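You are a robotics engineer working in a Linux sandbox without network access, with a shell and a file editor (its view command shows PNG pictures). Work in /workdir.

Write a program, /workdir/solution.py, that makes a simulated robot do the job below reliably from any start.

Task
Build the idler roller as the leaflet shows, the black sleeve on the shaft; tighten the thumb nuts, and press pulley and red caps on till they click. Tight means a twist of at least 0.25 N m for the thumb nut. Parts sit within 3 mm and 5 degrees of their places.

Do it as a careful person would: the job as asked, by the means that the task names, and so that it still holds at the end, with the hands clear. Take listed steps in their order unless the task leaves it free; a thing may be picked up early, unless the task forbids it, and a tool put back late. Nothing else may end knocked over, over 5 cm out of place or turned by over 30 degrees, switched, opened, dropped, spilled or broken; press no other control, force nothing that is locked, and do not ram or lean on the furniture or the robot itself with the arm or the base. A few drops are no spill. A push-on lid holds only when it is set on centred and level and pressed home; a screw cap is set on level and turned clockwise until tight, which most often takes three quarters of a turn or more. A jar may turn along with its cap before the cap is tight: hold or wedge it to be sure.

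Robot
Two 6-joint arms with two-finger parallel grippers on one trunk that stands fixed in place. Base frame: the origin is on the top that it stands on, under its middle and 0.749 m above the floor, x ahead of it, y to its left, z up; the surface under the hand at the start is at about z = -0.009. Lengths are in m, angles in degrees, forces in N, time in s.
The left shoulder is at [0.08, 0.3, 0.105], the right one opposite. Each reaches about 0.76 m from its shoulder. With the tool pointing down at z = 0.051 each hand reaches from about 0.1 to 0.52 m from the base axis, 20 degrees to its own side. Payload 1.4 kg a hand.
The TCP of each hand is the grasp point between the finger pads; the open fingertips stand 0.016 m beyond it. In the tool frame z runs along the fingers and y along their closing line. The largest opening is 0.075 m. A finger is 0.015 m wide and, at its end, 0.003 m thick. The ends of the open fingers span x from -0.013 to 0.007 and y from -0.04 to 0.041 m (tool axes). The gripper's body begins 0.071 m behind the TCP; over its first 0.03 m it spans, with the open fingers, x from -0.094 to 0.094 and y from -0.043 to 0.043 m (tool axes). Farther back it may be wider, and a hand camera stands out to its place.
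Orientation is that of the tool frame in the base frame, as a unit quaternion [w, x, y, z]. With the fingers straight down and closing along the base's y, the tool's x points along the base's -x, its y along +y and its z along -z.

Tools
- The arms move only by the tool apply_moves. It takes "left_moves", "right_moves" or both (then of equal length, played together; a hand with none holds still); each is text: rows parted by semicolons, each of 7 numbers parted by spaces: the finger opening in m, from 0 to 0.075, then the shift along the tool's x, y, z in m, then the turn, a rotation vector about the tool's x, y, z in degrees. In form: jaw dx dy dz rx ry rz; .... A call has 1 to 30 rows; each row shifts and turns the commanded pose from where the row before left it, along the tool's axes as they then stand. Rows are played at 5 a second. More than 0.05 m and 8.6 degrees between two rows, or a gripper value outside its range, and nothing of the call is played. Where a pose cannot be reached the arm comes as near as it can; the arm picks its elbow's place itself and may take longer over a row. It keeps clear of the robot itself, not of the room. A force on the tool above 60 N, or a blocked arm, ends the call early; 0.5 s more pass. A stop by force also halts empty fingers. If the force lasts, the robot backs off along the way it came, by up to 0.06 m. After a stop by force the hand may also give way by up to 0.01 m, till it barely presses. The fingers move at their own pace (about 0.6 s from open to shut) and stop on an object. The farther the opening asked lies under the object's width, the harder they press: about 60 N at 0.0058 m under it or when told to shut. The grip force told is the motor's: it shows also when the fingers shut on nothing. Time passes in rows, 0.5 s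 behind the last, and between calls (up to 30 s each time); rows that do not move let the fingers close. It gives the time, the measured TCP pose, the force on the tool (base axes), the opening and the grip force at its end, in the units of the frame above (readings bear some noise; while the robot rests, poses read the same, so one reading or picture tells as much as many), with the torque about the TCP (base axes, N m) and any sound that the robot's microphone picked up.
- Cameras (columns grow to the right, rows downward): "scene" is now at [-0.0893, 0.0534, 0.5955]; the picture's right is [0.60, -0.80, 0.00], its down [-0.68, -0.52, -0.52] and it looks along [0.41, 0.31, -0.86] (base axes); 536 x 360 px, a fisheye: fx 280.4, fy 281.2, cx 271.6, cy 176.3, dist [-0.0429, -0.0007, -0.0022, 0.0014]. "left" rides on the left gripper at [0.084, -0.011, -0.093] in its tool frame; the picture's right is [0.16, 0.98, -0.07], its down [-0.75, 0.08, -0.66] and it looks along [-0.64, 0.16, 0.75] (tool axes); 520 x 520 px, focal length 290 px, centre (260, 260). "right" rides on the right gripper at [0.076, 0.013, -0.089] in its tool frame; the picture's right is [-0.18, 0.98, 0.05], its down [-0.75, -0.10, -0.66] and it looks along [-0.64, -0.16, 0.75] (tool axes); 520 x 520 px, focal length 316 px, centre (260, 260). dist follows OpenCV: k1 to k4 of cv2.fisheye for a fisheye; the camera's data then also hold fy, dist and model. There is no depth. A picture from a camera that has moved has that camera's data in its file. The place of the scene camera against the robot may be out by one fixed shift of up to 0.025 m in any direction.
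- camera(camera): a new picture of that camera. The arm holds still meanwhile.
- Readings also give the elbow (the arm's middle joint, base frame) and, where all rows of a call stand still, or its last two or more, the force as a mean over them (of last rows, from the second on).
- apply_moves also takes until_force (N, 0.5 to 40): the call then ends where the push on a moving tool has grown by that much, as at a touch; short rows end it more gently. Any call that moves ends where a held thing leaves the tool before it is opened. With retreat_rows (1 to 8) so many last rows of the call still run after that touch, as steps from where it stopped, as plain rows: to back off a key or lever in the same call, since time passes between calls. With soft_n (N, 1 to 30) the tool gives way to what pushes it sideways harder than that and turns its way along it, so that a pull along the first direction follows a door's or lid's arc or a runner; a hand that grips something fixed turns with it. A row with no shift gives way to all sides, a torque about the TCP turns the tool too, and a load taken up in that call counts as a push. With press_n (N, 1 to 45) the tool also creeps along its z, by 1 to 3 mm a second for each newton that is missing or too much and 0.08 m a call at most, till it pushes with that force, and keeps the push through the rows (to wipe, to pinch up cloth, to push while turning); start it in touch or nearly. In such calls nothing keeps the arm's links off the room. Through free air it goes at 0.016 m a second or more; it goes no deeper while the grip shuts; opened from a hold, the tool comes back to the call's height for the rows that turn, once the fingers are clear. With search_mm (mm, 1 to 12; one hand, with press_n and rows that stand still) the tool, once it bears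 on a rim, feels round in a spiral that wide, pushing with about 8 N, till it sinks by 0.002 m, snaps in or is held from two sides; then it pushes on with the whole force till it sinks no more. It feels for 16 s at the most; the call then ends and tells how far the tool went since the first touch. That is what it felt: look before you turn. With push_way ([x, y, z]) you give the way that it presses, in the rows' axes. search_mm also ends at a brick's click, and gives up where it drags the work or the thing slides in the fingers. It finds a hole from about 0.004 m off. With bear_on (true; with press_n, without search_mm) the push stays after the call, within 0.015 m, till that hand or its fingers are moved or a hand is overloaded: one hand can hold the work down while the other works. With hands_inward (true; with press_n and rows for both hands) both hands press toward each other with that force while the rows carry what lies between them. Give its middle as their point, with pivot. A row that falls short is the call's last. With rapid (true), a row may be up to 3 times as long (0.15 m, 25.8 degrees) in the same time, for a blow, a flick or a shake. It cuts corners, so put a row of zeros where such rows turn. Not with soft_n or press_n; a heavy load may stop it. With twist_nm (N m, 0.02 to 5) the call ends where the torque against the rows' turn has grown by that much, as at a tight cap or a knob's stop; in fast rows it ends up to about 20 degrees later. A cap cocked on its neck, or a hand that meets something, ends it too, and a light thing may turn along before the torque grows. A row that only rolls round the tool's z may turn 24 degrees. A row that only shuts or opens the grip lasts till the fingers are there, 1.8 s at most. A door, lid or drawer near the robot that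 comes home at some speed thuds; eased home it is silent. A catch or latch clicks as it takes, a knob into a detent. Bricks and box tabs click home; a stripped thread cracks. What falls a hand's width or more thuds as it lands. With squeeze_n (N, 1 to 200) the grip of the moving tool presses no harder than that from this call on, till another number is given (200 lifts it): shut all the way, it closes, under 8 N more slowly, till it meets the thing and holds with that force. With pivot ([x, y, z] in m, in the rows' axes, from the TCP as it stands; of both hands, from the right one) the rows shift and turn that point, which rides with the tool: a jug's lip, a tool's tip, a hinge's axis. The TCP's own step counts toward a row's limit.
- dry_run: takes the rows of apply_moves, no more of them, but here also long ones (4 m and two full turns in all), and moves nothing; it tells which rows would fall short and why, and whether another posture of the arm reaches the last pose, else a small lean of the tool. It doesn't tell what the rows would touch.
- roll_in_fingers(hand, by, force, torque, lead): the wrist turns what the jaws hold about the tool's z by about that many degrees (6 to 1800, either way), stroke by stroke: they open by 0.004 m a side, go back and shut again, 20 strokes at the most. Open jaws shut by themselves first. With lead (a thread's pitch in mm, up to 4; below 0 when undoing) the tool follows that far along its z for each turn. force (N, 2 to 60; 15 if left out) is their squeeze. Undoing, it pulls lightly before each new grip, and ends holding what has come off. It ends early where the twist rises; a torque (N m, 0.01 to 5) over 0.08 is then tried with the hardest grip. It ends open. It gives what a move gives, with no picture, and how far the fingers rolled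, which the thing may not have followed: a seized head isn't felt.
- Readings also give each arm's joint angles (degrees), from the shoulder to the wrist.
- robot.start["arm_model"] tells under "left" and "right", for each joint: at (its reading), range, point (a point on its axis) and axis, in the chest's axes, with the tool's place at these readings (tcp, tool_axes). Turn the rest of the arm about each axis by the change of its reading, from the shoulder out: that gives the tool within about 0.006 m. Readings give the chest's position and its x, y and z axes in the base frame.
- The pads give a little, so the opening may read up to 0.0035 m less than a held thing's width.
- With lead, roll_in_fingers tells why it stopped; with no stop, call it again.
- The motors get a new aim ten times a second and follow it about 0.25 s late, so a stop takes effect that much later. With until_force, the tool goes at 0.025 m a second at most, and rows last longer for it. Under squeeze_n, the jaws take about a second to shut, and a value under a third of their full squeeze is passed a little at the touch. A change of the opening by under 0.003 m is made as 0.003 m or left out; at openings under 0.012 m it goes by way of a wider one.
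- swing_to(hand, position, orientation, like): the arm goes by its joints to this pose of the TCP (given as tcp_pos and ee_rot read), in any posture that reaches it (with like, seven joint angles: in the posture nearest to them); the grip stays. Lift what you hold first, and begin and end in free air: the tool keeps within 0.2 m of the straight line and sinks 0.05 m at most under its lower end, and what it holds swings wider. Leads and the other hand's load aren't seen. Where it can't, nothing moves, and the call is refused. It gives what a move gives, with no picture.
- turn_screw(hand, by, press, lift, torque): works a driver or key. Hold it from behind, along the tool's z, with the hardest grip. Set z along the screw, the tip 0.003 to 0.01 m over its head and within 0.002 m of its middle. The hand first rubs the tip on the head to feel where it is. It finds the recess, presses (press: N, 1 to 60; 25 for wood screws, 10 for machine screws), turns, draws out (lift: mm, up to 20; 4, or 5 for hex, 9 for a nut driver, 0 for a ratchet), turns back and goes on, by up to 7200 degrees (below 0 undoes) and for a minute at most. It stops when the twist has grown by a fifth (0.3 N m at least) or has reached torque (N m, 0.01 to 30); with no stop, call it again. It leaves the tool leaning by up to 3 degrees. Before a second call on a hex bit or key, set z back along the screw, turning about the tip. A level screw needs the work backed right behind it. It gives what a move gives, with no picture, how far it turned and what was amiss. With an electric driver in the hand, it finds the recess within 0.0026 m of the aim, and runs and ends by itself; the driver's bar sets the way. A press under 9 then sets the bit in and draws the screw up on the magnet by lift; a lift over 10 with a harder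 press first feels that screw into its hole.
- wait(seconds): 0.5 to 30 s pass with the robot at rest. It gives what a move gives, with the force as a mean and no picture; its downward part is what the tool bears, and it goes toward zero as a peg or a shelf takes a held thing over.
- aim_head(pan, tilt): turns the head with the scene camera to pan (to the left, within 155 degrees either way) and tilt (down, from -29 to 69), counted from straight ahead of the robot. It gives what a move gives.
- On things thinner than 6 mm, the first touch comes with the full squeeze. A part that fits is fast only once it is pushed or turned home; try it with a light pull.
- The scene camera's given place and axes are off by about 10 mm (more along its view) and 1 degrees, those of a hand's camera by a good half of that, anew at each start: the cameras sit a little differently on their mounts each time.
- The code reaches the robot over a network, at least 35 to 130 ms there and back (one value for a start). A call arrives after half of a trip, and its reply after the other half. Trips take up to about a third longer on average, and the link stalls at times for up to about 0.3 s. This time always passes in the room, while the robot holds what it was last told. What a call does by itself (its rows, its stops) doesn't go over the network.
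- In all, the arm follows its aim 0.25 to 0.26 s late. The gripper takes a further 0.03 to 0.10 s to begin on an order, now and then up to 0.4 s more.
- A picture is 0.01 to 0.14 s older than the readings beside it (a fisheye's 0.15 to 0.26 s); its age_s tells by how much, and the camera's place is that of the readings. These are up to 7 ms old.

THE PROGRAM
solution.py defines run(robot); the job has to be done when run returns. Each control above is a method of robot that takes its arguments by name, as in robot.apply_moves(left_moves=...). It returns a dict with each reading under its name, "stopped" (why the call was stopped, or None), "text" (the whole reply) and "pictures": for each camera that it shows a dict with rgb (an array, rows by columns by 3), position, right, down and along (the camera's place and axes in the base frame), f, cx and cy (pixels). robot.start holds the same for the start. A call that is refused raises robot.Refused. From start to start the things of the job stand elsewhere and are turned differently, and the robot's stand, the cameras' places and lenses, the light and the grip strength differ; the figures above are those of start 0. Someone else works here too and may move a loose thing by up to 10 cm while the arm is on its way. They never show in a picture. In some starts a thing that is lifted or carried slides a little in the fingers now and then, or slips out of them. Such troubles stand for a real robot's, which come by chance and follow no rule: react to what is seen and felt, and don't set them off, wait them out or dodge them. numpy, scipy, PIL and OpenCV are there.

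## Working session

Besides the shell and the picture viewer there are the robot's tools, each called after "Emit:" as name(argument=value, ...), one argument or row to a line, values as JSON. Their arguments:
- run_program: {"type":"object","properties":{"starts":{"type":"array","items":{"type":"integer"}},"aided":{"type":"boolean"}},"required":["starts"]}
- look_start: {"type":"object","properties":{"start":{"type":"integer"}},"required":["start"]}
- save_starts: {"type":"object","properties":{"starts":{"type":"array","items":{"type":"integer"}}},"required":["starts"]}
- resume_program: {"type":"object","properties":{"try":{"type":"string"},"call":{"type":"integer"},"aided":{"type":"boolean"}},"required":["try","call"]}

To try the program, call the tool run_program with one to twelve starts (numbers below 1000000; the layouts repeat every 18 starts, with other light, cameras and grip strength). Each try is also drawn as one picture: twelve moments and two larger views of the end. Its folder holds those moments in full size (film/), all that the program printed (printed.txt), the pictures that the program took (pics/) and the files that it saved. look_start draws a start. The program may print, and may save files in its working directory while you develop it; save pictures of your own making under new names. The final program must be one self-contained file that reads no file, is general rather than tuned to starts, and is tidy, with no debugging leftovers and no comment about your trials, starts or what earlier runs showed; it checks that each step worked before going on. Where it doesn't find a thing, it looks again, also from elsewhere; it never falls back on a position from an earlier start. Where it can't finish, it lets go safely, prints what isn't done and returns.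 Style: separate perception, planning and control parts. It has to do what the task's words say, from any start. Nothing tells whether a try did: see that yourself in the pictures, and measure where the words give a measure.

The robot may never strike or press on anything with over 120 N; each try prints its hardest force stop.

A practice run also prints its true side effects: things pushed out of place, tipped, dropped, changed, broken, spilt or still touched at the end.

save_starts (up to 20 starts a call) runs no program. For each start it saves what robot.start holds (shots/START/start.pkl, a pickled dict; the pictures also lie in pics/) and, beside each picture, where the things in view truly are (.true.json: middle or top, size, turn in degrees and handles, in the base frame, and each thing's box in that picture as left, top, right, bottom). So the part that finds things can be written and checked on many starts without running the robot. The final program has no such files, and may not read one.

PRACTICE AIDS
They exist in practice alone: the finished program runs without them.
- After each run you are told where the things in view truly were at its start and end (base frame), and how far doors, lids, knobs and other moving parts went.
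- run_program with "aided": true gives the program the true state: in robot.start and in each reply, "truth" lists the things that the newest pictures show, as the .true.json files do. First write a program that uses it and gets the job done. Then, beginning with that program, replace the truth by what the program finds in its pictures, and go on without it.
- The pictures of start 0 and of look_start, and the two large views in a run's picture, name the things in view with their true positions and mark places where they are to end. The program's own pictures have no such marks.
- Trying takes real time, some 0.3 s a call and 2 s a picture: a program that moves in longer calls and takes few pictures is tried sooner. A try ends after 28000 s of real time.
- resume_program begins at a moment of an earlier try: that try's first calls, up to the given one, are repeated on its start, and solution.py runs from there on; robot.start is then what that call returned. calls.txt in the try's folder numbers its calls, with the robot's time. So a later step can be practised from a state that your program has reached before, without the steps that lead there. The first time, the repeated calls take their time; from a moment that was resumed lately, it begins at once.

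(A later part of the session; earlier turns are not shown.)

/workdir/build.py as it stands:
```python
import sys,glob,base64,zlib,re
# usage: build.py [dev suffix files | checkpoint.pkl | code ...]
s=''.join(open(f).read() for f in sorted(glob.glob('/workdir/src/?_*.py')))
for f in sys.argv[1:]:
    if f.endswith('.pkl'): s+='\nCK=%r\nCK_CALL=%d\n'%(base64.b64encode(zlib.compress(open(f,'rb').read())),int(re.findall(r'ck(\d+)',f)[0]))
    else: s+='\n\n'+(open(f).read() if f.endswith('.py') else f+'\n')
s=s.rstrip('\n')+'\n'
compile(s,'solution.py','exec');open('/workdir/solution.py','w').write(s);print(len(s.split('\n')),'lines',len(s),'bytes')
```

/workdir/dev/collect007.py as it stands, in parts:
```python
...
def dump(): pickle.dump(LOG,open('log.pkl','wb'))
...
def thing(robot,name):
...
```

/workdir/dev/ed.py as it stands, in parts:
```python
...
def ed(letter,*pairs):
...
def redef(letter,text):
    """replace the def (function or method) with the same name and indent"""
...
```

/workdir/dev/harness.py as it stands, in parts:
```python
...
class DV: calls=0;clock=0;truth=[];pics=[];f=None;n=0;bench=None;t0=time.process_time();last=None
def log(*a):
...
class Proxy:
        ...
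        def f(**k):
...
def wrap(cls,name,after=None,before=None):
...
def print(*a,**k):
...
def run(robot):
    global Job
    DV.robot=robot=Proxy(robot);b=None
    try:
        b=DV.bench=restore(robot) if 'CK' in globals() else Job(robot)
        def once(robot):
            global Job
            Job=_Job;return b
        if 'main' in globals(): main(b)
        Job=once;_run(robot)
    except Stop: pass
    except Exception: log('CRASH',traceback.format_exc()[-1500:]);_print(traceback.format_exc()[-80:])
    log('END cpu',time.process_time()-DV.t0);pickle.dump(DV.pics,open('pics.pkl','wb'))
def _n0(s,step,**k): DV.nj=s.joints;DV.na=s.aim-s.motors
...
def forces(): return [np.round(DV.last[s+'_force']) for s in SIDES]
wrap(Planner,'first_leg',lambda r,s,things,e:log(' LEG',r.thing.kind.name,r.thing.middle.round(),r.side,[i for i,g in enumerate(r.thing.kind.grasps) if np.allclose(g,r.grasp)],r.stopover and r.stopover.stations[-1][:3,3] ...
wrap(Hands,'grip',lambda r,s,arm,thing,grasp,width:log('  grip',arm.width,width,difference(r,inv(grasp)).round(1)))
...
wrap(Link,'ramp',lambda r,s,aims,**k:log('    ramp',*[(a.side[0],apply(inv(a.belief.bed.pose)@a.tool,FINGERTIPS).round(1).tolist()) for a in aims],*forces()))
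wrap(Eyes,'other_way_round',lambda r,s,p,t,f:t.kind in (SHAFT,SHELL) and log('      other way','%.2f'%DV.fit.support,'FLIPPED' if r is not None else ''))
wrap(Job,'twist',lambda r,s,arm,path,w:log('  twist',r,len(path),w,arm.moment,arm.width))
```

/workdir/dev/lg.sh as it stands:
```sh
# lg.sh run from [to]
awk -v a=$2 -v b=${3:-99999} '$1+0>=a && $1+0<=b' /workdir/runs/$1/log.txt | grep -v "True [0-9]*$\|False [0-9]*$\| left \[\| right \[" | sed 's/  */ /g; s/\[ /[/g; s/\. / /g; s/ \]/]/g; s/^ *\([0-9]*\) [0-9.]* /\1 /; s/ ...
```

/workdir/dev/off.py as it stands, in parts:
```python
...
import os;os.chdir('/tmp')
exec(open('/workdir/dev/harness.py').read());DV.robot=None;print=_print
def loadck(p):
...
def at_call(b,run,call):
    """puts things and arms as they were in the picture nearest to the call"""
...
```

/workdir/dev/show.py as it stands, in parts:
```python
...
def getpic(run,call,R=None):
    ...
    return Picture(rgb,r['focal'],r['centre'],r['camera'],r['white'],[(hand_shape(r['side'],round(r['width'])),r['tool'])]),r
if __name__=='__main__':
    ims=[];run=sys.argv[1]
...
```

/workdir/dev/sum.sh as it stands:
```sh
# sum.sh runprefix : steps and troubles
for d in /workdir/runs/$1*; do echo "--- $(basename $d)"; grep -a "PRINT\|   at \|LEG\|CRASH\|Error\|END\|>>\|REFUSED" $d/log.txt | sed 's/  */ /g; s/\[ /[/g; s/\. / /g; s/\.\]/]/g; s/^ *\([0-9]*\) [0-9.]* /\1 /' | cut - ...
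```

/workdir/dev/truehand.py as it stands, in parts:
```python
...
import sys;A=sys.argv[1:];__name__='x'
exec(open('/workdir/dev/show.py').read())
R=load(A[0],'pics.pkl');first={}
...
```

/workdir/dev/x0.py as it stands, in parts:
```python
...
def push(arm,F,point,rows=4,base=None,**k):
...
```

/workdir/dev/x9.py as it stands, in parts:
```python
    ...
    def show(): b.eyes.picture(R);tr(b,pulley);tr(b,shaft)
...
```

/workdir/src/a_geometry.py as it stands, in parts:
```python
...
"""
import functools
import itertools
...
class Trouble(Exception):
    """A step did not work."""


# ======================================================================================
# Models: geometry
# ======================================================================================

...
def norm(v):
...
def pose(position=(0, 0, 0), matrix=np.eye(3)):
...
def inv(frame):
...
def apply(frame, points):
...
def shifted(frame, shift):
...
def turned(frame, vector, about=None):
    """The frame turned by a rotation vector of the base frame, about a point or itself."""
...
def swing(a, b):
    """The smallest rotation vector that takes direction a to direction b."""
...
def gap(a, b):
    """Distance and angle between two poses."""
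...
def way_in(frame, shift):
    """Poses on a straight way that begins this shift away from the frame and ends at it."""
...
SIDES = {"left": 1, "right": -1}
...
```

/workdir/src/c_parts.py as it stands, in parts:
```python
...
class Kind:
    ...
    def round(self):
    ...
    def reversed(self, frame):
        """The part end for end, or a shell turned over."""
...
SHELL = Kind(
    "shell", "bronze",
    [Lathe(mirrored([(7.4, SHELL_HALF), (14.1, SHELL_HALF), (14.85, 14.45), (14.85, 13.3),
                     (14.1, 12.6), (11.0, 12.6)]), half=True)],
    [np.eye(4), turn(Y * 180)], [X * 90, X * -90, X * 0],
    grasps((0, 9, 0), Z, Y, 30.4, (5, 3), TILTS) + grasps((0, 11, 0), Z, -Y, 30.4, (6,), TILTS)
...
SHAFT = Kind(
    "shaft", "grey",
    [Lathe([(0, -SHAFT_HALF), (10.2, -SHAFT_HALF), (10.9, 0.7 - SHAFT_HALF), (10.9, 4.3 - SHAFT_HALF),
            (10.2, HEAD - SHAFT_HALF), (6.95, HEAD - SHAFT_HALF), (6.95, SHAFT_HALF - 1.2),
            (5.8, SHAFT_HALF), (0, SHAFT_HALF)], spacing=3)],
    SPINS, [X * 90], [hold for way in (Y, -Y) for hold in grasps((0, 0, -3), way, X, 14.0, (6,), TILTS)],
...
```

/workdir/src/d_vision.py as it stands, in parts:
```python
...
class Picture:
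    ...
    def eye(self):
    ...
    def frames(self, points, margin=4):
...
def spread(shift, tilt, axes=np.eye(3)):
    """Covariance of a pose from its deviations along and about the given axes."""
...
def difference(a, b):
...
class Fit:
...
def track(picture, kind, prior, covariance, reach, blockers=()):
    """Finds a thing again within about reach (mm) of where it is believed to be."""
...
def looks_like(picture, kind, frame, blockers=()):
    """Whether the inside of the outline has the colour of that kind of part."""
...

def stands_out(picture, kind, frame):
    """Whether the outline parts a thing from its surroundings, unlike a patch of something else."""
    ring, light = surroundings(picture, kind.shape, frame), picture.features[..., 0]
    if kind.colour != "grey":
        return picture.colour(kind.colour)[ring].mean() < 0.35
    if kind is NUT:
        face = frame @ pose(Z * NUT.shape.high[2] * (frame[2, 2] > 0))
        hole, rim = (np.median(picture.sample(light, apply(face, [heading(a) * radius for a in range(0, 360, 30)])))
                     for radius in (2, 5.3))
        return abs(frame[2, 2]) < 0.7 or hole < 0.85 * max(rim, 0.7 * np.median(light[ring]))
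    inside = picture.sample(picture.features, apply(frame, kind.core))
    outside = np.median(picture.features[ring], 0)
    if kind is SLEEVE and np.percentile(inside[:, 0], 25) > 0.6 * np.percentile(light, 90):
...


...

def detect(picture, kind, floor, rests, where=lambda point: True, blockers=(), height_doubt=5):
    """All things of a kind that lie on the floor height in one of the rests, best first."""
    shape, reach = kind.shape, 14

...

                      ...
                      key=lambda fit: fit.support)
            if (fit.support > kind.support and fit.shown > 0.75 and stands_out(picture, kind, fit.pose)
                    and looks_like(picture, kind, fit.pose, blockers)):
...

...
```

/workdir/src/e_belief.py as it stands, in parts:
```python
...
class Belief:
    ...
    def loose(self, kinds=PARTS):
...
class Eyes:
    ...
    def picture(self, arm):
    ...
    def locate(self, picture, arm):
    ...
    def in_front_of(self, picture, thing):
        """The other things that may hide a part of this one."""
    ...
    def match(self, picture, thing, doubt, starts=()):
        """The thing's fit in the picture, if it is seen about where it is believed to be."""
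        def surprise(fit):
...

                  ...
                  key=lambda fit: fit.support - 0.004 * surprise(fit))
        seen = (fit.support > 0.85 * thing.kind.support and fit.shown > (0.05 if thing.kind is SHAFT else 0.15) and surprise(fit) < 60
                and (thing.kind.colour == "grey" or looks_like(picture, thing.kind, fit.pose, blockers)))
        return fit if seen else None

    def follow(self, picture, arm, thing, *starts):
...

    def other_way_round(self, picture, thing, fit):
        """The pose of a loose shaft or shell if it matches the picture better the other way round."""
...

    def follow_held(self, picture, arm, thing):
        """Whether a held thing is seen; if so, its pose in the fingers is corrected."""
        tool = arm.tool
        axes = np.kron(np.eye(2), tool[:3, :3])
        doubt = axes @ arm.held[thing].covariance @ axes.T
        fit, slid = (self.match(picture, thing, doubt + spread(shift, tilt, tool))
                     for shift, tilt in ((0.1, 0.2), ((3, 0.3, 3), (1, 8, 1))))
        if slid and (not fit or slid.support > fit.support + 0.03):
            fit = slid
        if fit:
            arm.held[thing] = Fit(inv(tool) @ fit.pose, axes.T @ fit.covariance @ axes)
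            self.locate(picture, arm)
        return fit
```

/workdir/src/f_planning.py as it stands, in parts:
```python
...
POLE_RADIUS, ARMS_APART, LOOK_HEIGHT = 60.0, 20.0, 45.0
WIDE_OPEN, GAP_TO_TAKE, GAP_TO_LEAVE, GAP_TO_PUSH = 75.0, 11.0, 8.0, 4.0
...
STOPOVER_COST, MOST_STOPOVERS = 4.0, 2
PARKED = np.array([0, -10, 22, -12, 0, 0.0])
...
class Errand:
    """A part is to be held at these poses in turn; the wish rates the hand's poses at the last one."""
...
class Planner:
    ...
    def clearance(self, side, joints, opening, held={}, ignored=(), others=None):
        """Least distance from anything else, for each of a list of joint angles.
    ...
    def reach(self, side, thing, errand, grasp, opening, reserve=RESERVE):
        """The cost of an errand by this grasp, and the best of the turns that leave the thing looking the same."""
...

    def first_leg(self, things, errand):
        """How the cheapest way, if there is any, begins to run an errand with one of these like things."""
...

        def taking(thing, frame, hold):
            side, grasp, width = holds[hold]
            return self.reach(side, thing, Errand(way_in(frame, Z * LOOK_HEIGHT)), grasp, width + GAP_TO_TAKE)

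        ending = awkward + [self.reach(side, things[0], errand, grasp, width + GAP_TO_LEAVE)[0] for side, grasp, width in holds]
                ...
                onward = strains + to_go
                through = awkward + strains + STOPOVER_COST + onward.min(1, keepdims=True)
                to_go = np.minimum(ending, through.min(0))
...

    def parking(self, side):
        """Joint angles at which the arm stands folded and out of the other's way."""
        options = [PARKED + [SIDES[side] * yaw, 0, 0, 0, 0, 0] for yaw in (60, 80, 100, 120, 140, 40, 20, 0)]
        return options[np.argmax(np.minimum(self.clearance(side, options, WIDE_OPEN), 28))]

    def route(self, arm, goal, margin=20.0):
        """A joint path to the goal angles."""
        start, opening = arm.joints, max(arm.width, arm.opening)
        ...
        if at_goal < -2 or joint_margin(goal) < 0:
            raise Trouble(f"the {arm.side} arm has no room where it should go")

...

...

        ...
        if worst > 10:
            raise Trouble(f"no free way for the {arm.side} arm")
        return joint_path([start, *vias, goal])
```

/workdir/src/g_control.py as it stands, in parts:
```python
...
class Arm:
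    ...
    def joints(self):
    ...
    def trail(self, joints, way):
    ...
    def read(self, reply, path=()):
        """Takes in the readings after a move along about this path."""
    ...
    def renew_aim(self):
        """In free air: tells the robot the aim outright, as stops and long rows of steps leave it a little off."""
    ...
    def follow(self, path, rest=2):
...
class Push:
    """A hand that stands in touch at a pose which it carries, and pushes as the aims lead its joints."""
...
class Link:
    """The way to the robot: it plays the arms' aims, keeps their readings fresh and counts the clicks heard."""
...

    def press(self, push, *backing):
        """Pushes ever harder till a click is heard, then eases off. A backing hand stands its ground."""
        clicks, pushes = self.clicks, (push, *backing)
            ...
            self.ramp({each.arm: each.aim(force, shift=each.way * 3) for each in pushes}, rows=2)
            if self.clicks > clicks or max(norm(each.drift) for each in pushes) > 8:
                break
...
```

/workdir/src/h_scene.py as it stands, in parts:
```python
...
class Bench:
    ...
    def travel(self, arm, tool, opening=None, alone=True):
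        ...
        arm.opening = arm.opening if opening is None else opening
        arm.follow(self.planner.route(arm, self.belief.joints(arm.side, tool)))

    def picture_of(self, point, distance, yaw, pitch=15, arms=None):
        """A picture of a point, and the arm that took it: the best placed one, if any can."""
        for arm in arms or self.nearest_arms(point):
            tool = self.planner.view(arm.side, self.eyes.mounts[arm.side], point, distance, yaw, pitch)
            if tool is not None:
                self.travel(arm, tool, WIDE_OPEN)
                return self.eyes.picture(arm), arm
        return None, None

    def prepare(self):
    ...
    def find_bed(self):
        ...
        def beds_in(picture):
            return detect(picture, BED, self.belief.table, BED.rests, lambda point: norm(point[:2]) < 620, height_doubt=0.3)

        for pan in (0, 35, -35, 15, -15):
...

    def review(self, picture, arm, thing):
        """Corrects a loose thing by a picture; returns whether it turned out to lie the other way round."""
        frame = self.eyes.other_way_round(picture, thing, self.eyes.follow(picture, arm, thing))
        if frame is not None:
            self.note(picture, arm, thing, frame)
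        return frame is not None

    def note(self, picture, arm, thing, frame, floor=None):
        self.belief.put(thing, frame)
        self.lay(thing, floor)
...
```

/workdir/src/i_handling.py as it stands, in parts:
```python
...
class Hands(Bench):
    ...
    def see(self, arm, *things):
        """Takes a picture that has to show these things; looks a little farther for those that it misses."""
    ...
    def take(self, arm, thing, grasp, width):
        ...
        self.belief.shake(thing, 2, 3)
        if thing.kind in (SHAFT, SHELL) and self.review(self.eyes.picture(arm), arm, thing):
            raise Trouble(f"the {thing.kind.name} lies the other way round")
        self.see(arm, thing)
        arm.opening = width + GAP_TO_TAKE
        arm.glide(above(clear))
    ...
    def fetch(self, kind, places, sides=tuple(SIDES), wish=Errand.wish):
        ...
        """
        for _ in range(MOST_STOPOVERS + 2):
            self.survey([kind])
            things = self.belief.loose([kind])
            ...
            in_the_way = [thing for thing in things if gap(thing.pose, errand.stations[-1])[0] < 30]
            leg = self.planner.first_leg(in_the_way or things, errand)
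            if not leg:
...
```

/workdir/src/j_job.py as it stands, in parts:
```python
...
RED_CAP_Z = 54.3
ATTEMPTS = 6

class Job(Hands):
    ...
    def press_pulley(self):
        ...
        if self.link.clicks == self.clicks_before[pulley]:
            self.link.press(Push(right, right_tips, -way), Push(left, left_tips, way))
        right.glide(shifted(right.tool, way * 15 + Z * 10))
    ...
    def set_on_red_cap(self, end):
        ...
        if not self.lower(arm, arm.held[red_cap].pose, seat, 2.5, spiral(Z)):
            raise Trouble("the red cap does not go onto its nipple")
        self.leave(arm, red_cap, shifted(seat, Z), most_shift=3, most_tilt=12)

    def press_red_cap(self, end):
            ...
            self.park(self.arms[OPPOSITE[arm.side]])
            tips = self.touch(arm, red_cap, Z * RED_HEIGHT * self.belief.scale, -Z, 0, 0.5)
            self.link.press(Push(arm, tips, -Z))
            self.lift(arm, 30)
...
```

```bash
cd /workdir && W=170 sh dev/lg.sh 048_start8 1322 1372 | grep -v " bed s\| red cap s"
```

```text
1322 bearing cap s0.59 v0.36 [0.4 0 0.1 -0 0.1 0.5] m1
1322 measure True bearing cap [55.3 0.3 34.4]
1322 TRUTH bearing cap [56 -0 47.] -90.0 0 belief [55.3 0.3 46.7]
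1327 settle True 2 [0.1 -0.4 0.1 0 -0.4 3.3]
1328 TRUTH red cap [55 -0 69.] -100.0 1 belief [54.8 0.2 67.9]
1329 lower True [0.7 -1 -0.1 -1.3 -0.5 -3.1]
1333 measure True red cap [55.7 -0.7 54.9]
1333 TRUTH red cap [56 -0 60.] -100.0 0 belief [55.7 -0.7 61]
1333 == RESULT 15 True she[55 -0 27.]/0 she[-55 0 27.]/0 she[-55 0 42.]/180 she[56 -0 42.]/180 sha[4 -0 34.]/90 sle[0 0 34.]/90 cap[-54 0 47.]/0 cap[56 -0 47.]/0 pul[80 -
1333 == CHECKPOINT setting on the right red cap cpu 83.47
1333 == STEP 16 pressing the right red cap home
1338 measure True red cap [55.7 0.1 54]
1338 TRUTH red cap [56 -0 60.] -100.0 0 belief [55.7 0.1 60.1]
1340 measure True red cap [55.8 -0.2 54]
1340 TRUTH red cap [56 -0 60.] -100.0 0 belief [55.8 -0.2 60.1]
1342 measure True red cap [55.7 -0.3 54.1]
1342 TRUTH red cap [56 -0 60.] -100.0 0 belief [55.7 -0.3 60.2]
1343 settle True 1 [-1 0.2 0.6 -0.1 -0 0.3]
1344 ramp ('l', [57.3, 0.6, 67.0]) [-1 2 4.] [1 -2 2.]
1345 ramp ('l', [57.3, 0.5, 66.7]) [-1 1 8.] [2 -1 2.]
1346 ramp ('l', [57.1, 0.4, 66.5]) [-0 -1 12.] [2 -2 1.]
1347 ramp ('l', [56.9, 0.2, 65.8]) [1 -0 14.] [1 -2 2.]
1348 ramp ('l', [56.8, 0.1, 65.5]) [-0 1 18.] [2 -1 2.]
1349 ramp ('l', [56.8, 0.1, 65.3]) [-0 0 21.] [1 -2 1.]
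1350 ramp ('l', [56.8, -0.0, 65.0]) [0 0 22.] [2 -3 2.]
1351 ramp ('l', [55.4, -1.2, 63.2]) [0 0 26.] [2 -2 1.]
1352 ramp ('l', [55.1, -1.4, 60.3]) [0 -0 29.] [3 -2 2.]
1353 ramp ('l', [55.0, -2.2, 58.3]) [0 0 30.] [2 -2 2.]
1354 ramp ('l', [55.0, -2.2, 58.2]) [-1 -0 34.] [2 -2 2.]
1355 ramp ('l', [55.0, -2.3, 58.0]) [0 -1 36.] [2 -2 1.]
1356 ramp ('l', [54.9, -2.3, 57.7]) [-1 2 38.] [2 -3 1.]
1357 ramp ('l', [54.9, -2.3, 57.5]) [-1 1 41.] [2 -2 2.]
1358 ramp ('l', [54.9, -2.3, 57.2]) [-1 2 44.] [2 -1 3.]
1359 ramp ('l', [54.9, -2.3, 57.0]) [-1 1 47.] [2 -2 1.]
1360 ramp ('l', [54.9, -2.3, 56.8]) [-1 1 49.] [1 -1 2.]
1361 ramp ('l', [56.7, -0.9, 65.8]) [-1 0 -0.] [3 -2 1.]
1362 PRINT Trouble with pressing the right red cap home: the red cap did not click.
1362 at press_red_cap:2564 < persist:2282
1370 measure True red cap [55.6 -0.5 54]
1370 TRUTH red cap [56 -0 59.] -100.0 3 belief [55.6 -0.5 60.1]
1372 measure True red cap [55.5 -0.7 53.9]
1372 TRUTH red cap [56 -0 59.] -100.0 3 belief [55.5 -0.7 60]
```

```bash
cd /workdir && for r in 046_start11 047_start11; do echo "-- $r"; a=$(grep -a "STEP 15" runs/$r/log.txt | awk '{print $1}'); W=110 sh dev/lg.sh $r ${a:-0} | grep "ramp\|>>\|TRUTH red\|STEP\|grip\|lower" | sed 's/\] \[[-0-9 .]*\] \[/] [/' | uniq -f1; done; echo; W=110 sh dev/lg.sh 048_start8 1372 | grep "ramp\|>>\|TRUTH red\|STEP\|grip\|lower" | sed 's/ \[[-0-9 .]*\]$//' | uniq -f1
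```

```text
-- 046_start11
1041 == STEP 15 setting on the right red cap
1058 grip 12.3 13.33 [-0.2 0 -2.1 0 0 0]
1075 TRUTH red cap [54.1 2 66] 68.0 2 belief [53.8 0.7 66.3]
1076 lower True [-0.1 -1.6 0.6 0.3 -0.6 -0.6]
1080 TRUTH red cap [53.8 1 59] 67.0 0 belief [53.6 -0.3 60.5]
1080 == STEP 16 pressing the right red cap home
1082 TRUTH red cap [53.8 1 59] 67.0 0 belief [53.6 0.5 58.9]
1084 TRUTH red cap [53.8 1 59] 67.0 0 belief [53.6 0.3 58.9]
1086 TRUTH red cap [53.8 1 59] 67.0 0 belief [53.7 0.2 58.9]
1092 ramp ('r', [53.2, -1.0, 63.9]) [3 2 1.] [-1 0 4.]
1093 ramp ('r', [53.0, -1.3, 63.3]) [2 2 1.] [1 -0 9.]
1094 ramp ('r', [53.1, -1.1, 62.7]) [2 1 1.] [1 -1 11.]
1095 >> apply_moves {} heard: snap
1095 ramp ('r', [53.1, -1.5, 61.6]) [2 2 1.] [-1 1 14.]
1096 ramp ('r', [53.1, -1.2, 63.1]) [2 1 2.] [1 0 4.]
1097 == STEP 17 setting on the left red cap
1108 grip 12.2 13.33 [-1.1 0 -0.4 0 0 0]
1143 TRUTH red cap [-54.1 2.1 66] 28.0 2 belief [-54 1.2 67.1]
1145 ramp ('r', [-54.1, 1.5, 59.6]) [2 1 1.] [3 2 11.]
1146 ramp ('r', [-54.2, 1.6, 59.6]) [2 2 1.] [2 0 11.]
1147 ramp ('r', [-54.3, 1.1, 59.6]) [2 1 0.] [3 1 11.]
1148 ramp ('r', [-53.5, -1.0, 57.8]) [2 1 2.] [2 2 10.]
1149 ramp ('r', [-53.6, -0.5, 57.8]) [1 1 1.] [-1 1 5.]
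1150 ramp ('r', [-53.8, 0.3, 54.6]) [2 1 0.] [-1 -0 2.]
1150 lower True [-0 -0.7 2.2 1.5 1.1 6]
1154 TRUTH red cap [-54.3 1.2 59] 35.0 0 belief [-54.3 0.1 60.1]
1154 == STEP 18 pressing the left red cap home
1156 TRUTH red cap [-54.3 1.2 59] 35.0 0 belief [-54.1 0.7 58.9]
1158 TRUTH red cap [-54.3 1.2 59] 35.0 0 belief [-54 0.6 58.9]
1160 TRUTH red cap [-54.3 1.2 59] 35.0 0 belief [-54 0.5 59]
1169 ramp ('r', [-54.0, -0.6, 63.4]) [2 1 1.] [4 2 10.]
1170 ramp ('r', [-53.9, -0.4, 62.9]) [3 1 1.] [3 1 12.]
1171 ramp ('r', [-53.5, 0.1, 62.6]) [1 1 1.] [2 1 13.]
1172 >> apply_moves {} heard: snap
1172 ramp ('r', [-53.9, -0.2, 61.9]) [2 1 0.] [3 1 18.]
1173 ramp ('r', [-54.0, 0.4, 63.5]) [2 2 1.] [3 1 2.]
1174 == STEP 99 standing clear
-- 047_start11
1097 == STEP 17 setting on the left red cap
1109 grip 12.2 13.33 [1 0 -0.6 0 0 0]
1134 TRUTH red cap [-53.4 0.9 66] 26.0 2 belief [-53.9 1 66.5]
1136 ramp ('r', [-53.6, -0.4, 54.1]) [2 2 1.] [0 0 4.]
1136 lower True [0.1 -0.8 0.9 1 -0.2 2.3]
1140 TRUTH red cap [-53.4 0.9 59] 28.0 0 belief [-54.1 0.1 60.2]

1372 TRUTH red cap [56 -0 59.] -100.0 3 belief
1379 ramp ('l', [56.0, -0.8, 64.9]) [-1 -0 4.]
1380 ramp ('l', [56.0, -0.8, 64.6]) [0 0 7.]
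1381 ramp ('l', [55.9, -0.8, 64.3]) [0 1 10.]
1382 ramp ('l', [55.9, -0.8, 64.3]) [-1 0 16.]
1383 ramp ('l', [55.9, -0.8, 64.2]) [0 -0 19.]
1384 ramp ('l', [55.9, -0.9, 64.0]) [1 -1 22.]
1385 ramp ('l', [55.8, -0.9, 63.6]) [-2 0 25.]
1386 ramp ('l', [55.4, -1.3, 62.0]) [-1 1 27.]
1387 ramp ('l', [54.3, -2.2, 59.4]) [0 1 28.]
1388 ramp ('l', [54.2, -2.3, 58.5]) [1 0 30.]
1389 ramp ('l', [54.2, -2.4, 58.3]) [-0 1 34.]
1390 ramp ('l', [54.3, -2.6, 58.0]) [-1 0 36.]
1391 ramp ('l', [54.3, -2.7, 57.8]) [-1 2 39.]
1392 ramp ('l', [54.6, -3.1, 57.6]) [-0 1 43.]
1393 ramp ('l', [54.5, -3.1, 57.2]) [-0 2 45.]
1394 ramp ('l', [54.4, -3.2, 57.0]) [0 -0 49.]
1395 ramp ('l', [54.3, -3.2, 56.9]) [-1 0 50.]
1396 ramp ('l', [56.6, -1.4, 64.9]) [0 -1 2.]
1405 TRUTH red cap [56 -0 59.] -100.0 3 belief
1410 >> apply_moves {} heard: snap
1410 ramp ('l', [55.7, -0.9, 65.2]) [1 -0 8.]
1411 ramp ('l', [55.7, -0.9, 65.3]) [-0 1 2.]
1412 == STEP 17 setting on the left red cap
1430 grip 12.5 13.62
1452 TRUTH red cap [-55 0 69.] 110.0 1 belief
1453 lower True
1457 TRUTH red cap [-54 0 60.] 110.0 0 belief
1457 == STEP 18 pressing the left red cap home
1463 TRUTH red cap [-54 0 60.] 110.0 0 belief
1471 ramp ('l', [-53.9, 1.1, 66.5]) [-1 -0 5.]
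1472 ramp ('l', [-53.9, 1.1, 66.4]) [0 0 9.]
1473 ramp ('l', [-53.9, 1.1, 66.3]) [-1 0 11.]
1474 ramp ('l', [-54.1, 0.8, 66.0]) [0 -2 15.]
1475 ramp ('l', [-54.1, 0.8, 65.8]) [2 -1 19.]
1476 ramp ('l', [-54.1, 0.8, 65.4]) [0 1 19.]
1477 ramp ('l', [-54.3, 0.5, 64.8]) [1 -1 24.]
1478 ramp ('l', [-55.1, -0.6, 63.7]) [1 -2 25.]
1479 >> apply_moves {} heard: snap
1479 ramp ('l', [-55.2, -0.8, 60.8]) [1 -0 27.]
1480 ramp ('l', [-54.0, 1.0, 65.2]) [2 -1 2.]
1481 == STEP 99 standing clear
```

```bash
cd /workdir && cat > /tmp/e1.py <<'E'
exec(open('/workdir/dev/ed.py').read())
ed('d','blockers=(), height_doubt=5):\n    """All things of a kind that lie on the floor height in one of the rests, best first."""',
 'blockers=(), height_doubt=5, least_support=None):\n    """All things of a kind that lie on the floor height in one of the rests, best first."""',
 'if (fit.support > kind.support and fit.shown > 0.75','if (fit.support > (least_support or kind.support) and fit.shown > 0.75')
ed('h','lambda point: norm(point[:2]) < 620, height_doubt=0.3)','lambda point: norm(point[:2]) < 620,\n                          height_doubt=0.3, least_support=0.3)')
ed('e','    def other_way_round(','    def better_pose(')
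redef('e','''
    def better_pose(self, picture, thing, fit):
        """Another pose of a loose thing, if one matches the picture clearly better than this fit does."""
        def merit(frame, support):
            # The gleams on a shell's back are easily taken for the edges of its hollow.
            return support - 0.14 * (kind is SHELL and frame[2, 1] < -0.5)

        kind, starts, doubt = thing.kind, [thing.pose], spread(4, (2, 2, 8))
        if kind is SHAFT:
            starts.append(kind.reversed(thing.pose))
        if kind is SHELL and abs(thing.pose[2, 2]) < 0.7:
            hollow_up = turned(thing.pose, swing(thing.pose[:3, 1], Z * np.sign(thing.pose[2, 1])), thing.middle)
            hollow_up = hollow_up if hollow_up[2, 1] < 0 else kind.reversed(hollow_up)
            starts = [kind.reversed(hollow_up)] + [turned(hollow_up, hollow_up[:3, 2] * roll, thing.middle) for roll in range(-24, 25, 12)]
        blockers = self.in_front_of(picture, thing)
        rivals = [track(picture, kind, start, doubt + spread(0, (0, 0, 8 * (merit(start, 0) < 0)), start), 8, blockers) for start in starts]
        best = max(rivals, key=lambda rival: merit(rival.pose, rival.support))
        better = not fit or merit(best.pose, best.support) > merit(fit.pose, fit.support) + 0.07
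        return best.pose if better and best.shown > 0.6 and plausible(picture, kind, best, blockers) else None
''')
redef('e','''
    def follow_held(self, picture, arm, thing):
        """Whether a held thing is seen; if so, its pose in the fingers is corrected."""
        tool = arm.tool
        axes = np.kron(np.eye(2), tool[:3, :3])
        doubt = axes @ arm.held[thing].covariance @ axes.T
        fit = self.match(picture, thing, doubt + spread(0.1, 0.2, tool))
        sliding = doubt + spread((3, 0.3, 3), (1, 8, 1), tool)
        slid = self.match(picture, thing, sliding)
        if slid and (not fit or slid.support > fit.support + 0.03):
            fit = slid
        if not fit or fit.support < 0.72:
            blockers = self.in_front_of(picture, thing)
            swung = max((track(picture, thing.kind, turned(thing.pose, tool[:3, 1] * tilt, thing.middle), sliding, 8, blockers)
                         for tilt in range(-36, 37, 12)), key=lambda each: each.support)
            if swung.support > (fit.support if fit else 0) + 0.08 and plausible(picture, thing.kind, swung, blockers):
                fit = swung
        if fit:
            arm.held[thing] = Fit(inv(tool) @ fit.pose, axes.T @ fit.covariance @ axes)
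            self.locate(picture, arm)
        return fit
''')
ed('d','''def stands_out(''','''def plausible(picture, kind, fit, blockers=(), leniency=1.0):
    return (fit.support > leniency * kind.support and fit.shown > (0.05 if kind is SHAFT else 0.15)
            and (kind.colour == "grey" or looks_like(picture, kind, fit.pose, blockers)))


def stands_out(''')
ed('e','''        seen = (fit.support > 0.85 * thing.kind.support and fit.shown > (0.05 if thing.kind is SHAFT else 0.15) and surprise(fit) < 60
                and (thing.kind.colour == "grey" or looks_like(picture, thing.kind, fit.pose, blockers)))
        return fit if seen else None
''','''        return fit if surprise(fit) < 60 and plausible(picture, thing.kind, fit, blockers, 0.85) else None
''')
redef('h','''
    def review(self, picture, arm, thing):
        """Corrects a loose thing by a picture; returns whether it turned out to lie quite otherwise."""
        fit = self.eyes.follow(picture, arm, thing)
        before, frame = thing.pose, None if thing is self.bed else self.eyes.better_pose(picture, thing, fit)
        if frame is not None:
            self.note(picture, arm, thing, frame)
        return max(gap(thing.pose, before)) > 8
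''')
ed('i','''        if thing.kind in (SHAFT, SHELL) and self.review(self.eyes.picture(arm), arm, thing):
            raise Trouble(f"the {thing.kind.name} lies the other way round")
        self.see(arm, thing)
''','''        if self.review(self.eyes.picture(arm), arm, thing):
            raise Trouble(f"the {thing.kind.name} lies otherwise than it seemed")
        self.see(arm, thing)
''',
'''        for _ in range(MOST_STOPOVERS + 2):
            self.survey''','''        for legs in range(MOST_STOPOVERS + 3):
            self.survey''',
'self.planner.first_leg(in_the_way or things, errand)','self.planner.first_leg(in_the_way or things, errand, STOPOVER_COST * 3**legs)')
ed('f','def first_leg(self, things, errand):','def first_leg(self, things, errand, stopover_cost):',
'awkward + strains + STOPOVER_COST +','awkward + strains + stopover_cost +',
'''            side, grasp, width = holds[hold]
            return self.reach(side, thing, Errand(way_in(frame, Z * LOOK_HEIGHT))''','''            side, grasp, width = holds[hold]
            frame = shifted(frame, Z * max(0, self.belief.table - apply(frame, kind.shape.points)[:, 2].min()))
            return self.reach(side, thing, Errand(way_in(frame, Z * LOOK_HEIGHT))''')
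redef('f','''
    def parking(self, side):
        """Joint angles at which the arm stands folded, as far out of the other's way as it can freely swing."""
        sweep = [PARKED + [SIDES[side] * yaw, 0, 0, 0, 0, 0] for yaw in range(0, 61, 10)]
        free = np.minimum.accumulate(np.minimum(self.clearance(side, sweep, WIDE_OPEN, others=()), 25))
        return sweep[np.flatnonzero(free == free[0])[-1]]
''')
ed('h','''        arm.follow(self.planner.route(arm, self.belief.joints(arm.side, tool)))
''','''        arm.follow(self.planner.route(arm, self.belief.joints(arm.side, tool)))
        if np.any(abs(arm.aim - arm.joints) > arm.trail(arm.joints, 0) + 1):
            arm.renew_aim()
''',
'''            if tool is not None:
                self.travel(arm, tool, WIDE_OPEN)
                return self.eyes.picture(arm), arm
''','''            if tool is not None:
                with contextlib.suppress(NoWay):
                    self.travel(arm, tool, WIDE_OPEN)
                    return self.eyes.picture(arm), arm
''')
ed('a','import functools','import contextlib\nimport functools','''    """A step did not work."""
''','''    """A step did not work."""


class NoWay(Trouble):
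    """An arm cannot get to where it should go, and has not set out."""
''')
ed('f','raise Trouble(f"the {arm.side} arm has no room','raise NoWay(f"the {arm.side} arm has no room','raise Trouble(f"no free way','raise NoWay(f"no free way')
ed('g','''    def press(self, push, *backing):
        """Pushes ever harder till a click is heard, then eases off. A backing hand stands its ground."""''',
'''    def press(self, travel, push, *backing):
        """Pushes ever harder till a click is heard or the hand slips, then eases off. A backing hand stands its ground."""''',
'if self.clicks > clicks or max(norm(each.drift) for each in pushes) > 8:','if self.clicks > clicks or push.gone @ push.way > travel or max(norm(each.drift) for each in pushes) > 8:')
ed('j','self.link.press(Push(right, right_tips, -way)','self.link.press(25, Push(right, right_tips, -way)',
'self.link.press(Push(arm, tips, -Z))','self.link.press(9, Push(arm, tips, -Z))',
'-Z, 0, 0.5)','-Z, 6, 0.5)',
'''            raise Trouble("the red cap does not go onto its nipple")
''','''            raise Trouble("the red cap does not go onto its nipple")
        self.link.press(7, Push(arm, arm.held[red_cap].pose, -Z))
''','ATTEMPTS = 6','ATTEMPTS = 8')
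ed('/workdir/dev/harness.py',
"wrap(Planner,'first_leg',lambda r,s,things,e:log(","wrap(Planner,'first_leg',lambda r,s,*a:r and log(",
"wrap(Eyes,'other_way_round',lambda r,s,p,t,f:t.kind in (SHAFT,SHELL) and log('      other way','%.2f'%DV.fit.support,'FLIPPED' if r is not None else ''))",
"""wrap(Eyes,'better_pose',lambda r,s,p,t,f:r is not None and log(' BETTER',t.kind.name,f and f.support,difference(r,t.pose).round()))
def _h0(s,p,arm,t): DV.hp=arm.held[t].pose
wrap(Eyes,'follow_held',lambda r,s,p,arm,t:r and max(gap(arm.held[t].pose,DV.hp))>5 and log(' HELD',t.kind.name,r.support,difference(arm.held[t].pose,DV.hp).round()),_h0)
DV.moves=[]
_call=Link.call
def call(s,name,paths,**k):
    try: _call(s,name,paths,**k)
    finally:
        for a in paths: DV.moves.append(dict(call=DV.calls,name=name,side=a.side,aim=a.aim,motors=a.motors,joints=a.joints,tool=a.tool,bed=a.belief.bed.pose,width=a.width,force=DV.last[a.side+'_force'],moment=a.moment,text=DV.last['text'][:0]+('J' if 'joints allow' in DV.last['text'] else ''),rows=k.get(a.side+'_moves','').count(';')+1))
Link.call=call
def _ra(s):
    DV.ra=s.aim-s.motors
wrap(Arm,'renew_aim',lambda r,s:abs(DV.ra-(s.aim-s.motors)).max()>1 and log(' AIM',s.side,DV.ra.round(1),(s.aim-s.motors).round(1)),_ra)""",
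"pickle.dump(DV.pics,open('pics.pkl','wb'))","pickle.dump(DV.pics,open('pics.pkl','wb'));pickle.dump(DV.moves,open('moves.pkl','wb'))")
E
python /tmp/e1.py && sed -i 's/grep -a "PRINT/grep -a "${G:-PRINT}\\|PRINT/' dev/sum.sh && python build.py dev/harness.py "ATTEMPTS=4;QUIT=1;STOP=11" && cat > /tmp/t5.py <<'E'
exec(open('/workdir/dev/off.py').read())
import importlib
b=loadck('048_start16/ck0118.pkl')
print([b.planner.parking(s)[0] for s in SIDES])
src_=open('/workdir/dev/show.py').read();exec(src_[src_.index('KN='):src_.index("if __name__")])
for call in (121,124,127):
    P,r=getpic('048_start16',call);at_call(b,'048_start16',call)
    for t in b.belief.loose():
        if P.frames(t.middle):
            t0=time.time();f=b.eyes.match(P,t,spread(2,2));q=b.eyes.better_pose(P,t,f);print(r['call'],t.kind.name,f and round(f.support,2),None if q is None else difference(q,t.pose),round(time.time()-t0,2))
E
python /tmp/t5.py
```

```text
2740 lines 138793 bytes
[np.float64(60.0), np.float64(-10.0)]
121 shell 0.74 None 0.11
121 shell 0.82 None 0.09
121 sleeve 0.79 None 0.03
121 pulley 0.79 None 0.03
121 shell 0.83 None 0.1
124 shell 0.61 [ -0.57   0.59   1.32 -14.86 -14.39  -5.47] 0.11
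124 shell 0.78 None 0.09
124 sleeve 0.88 None 0.03
124 pulley 0.8 None 0.03
124 shell 0.82 None 0.09
127 shell 0.57 [ -1.85   0.25   0.3  -15.03 -13.83  -6.08] 0.11
127 shell 0.77 None 0.09
127 sleeve 0.9 None 0.03
127 pulley 0.81 None 0.03
127 shell 0.83 None 0.09
```

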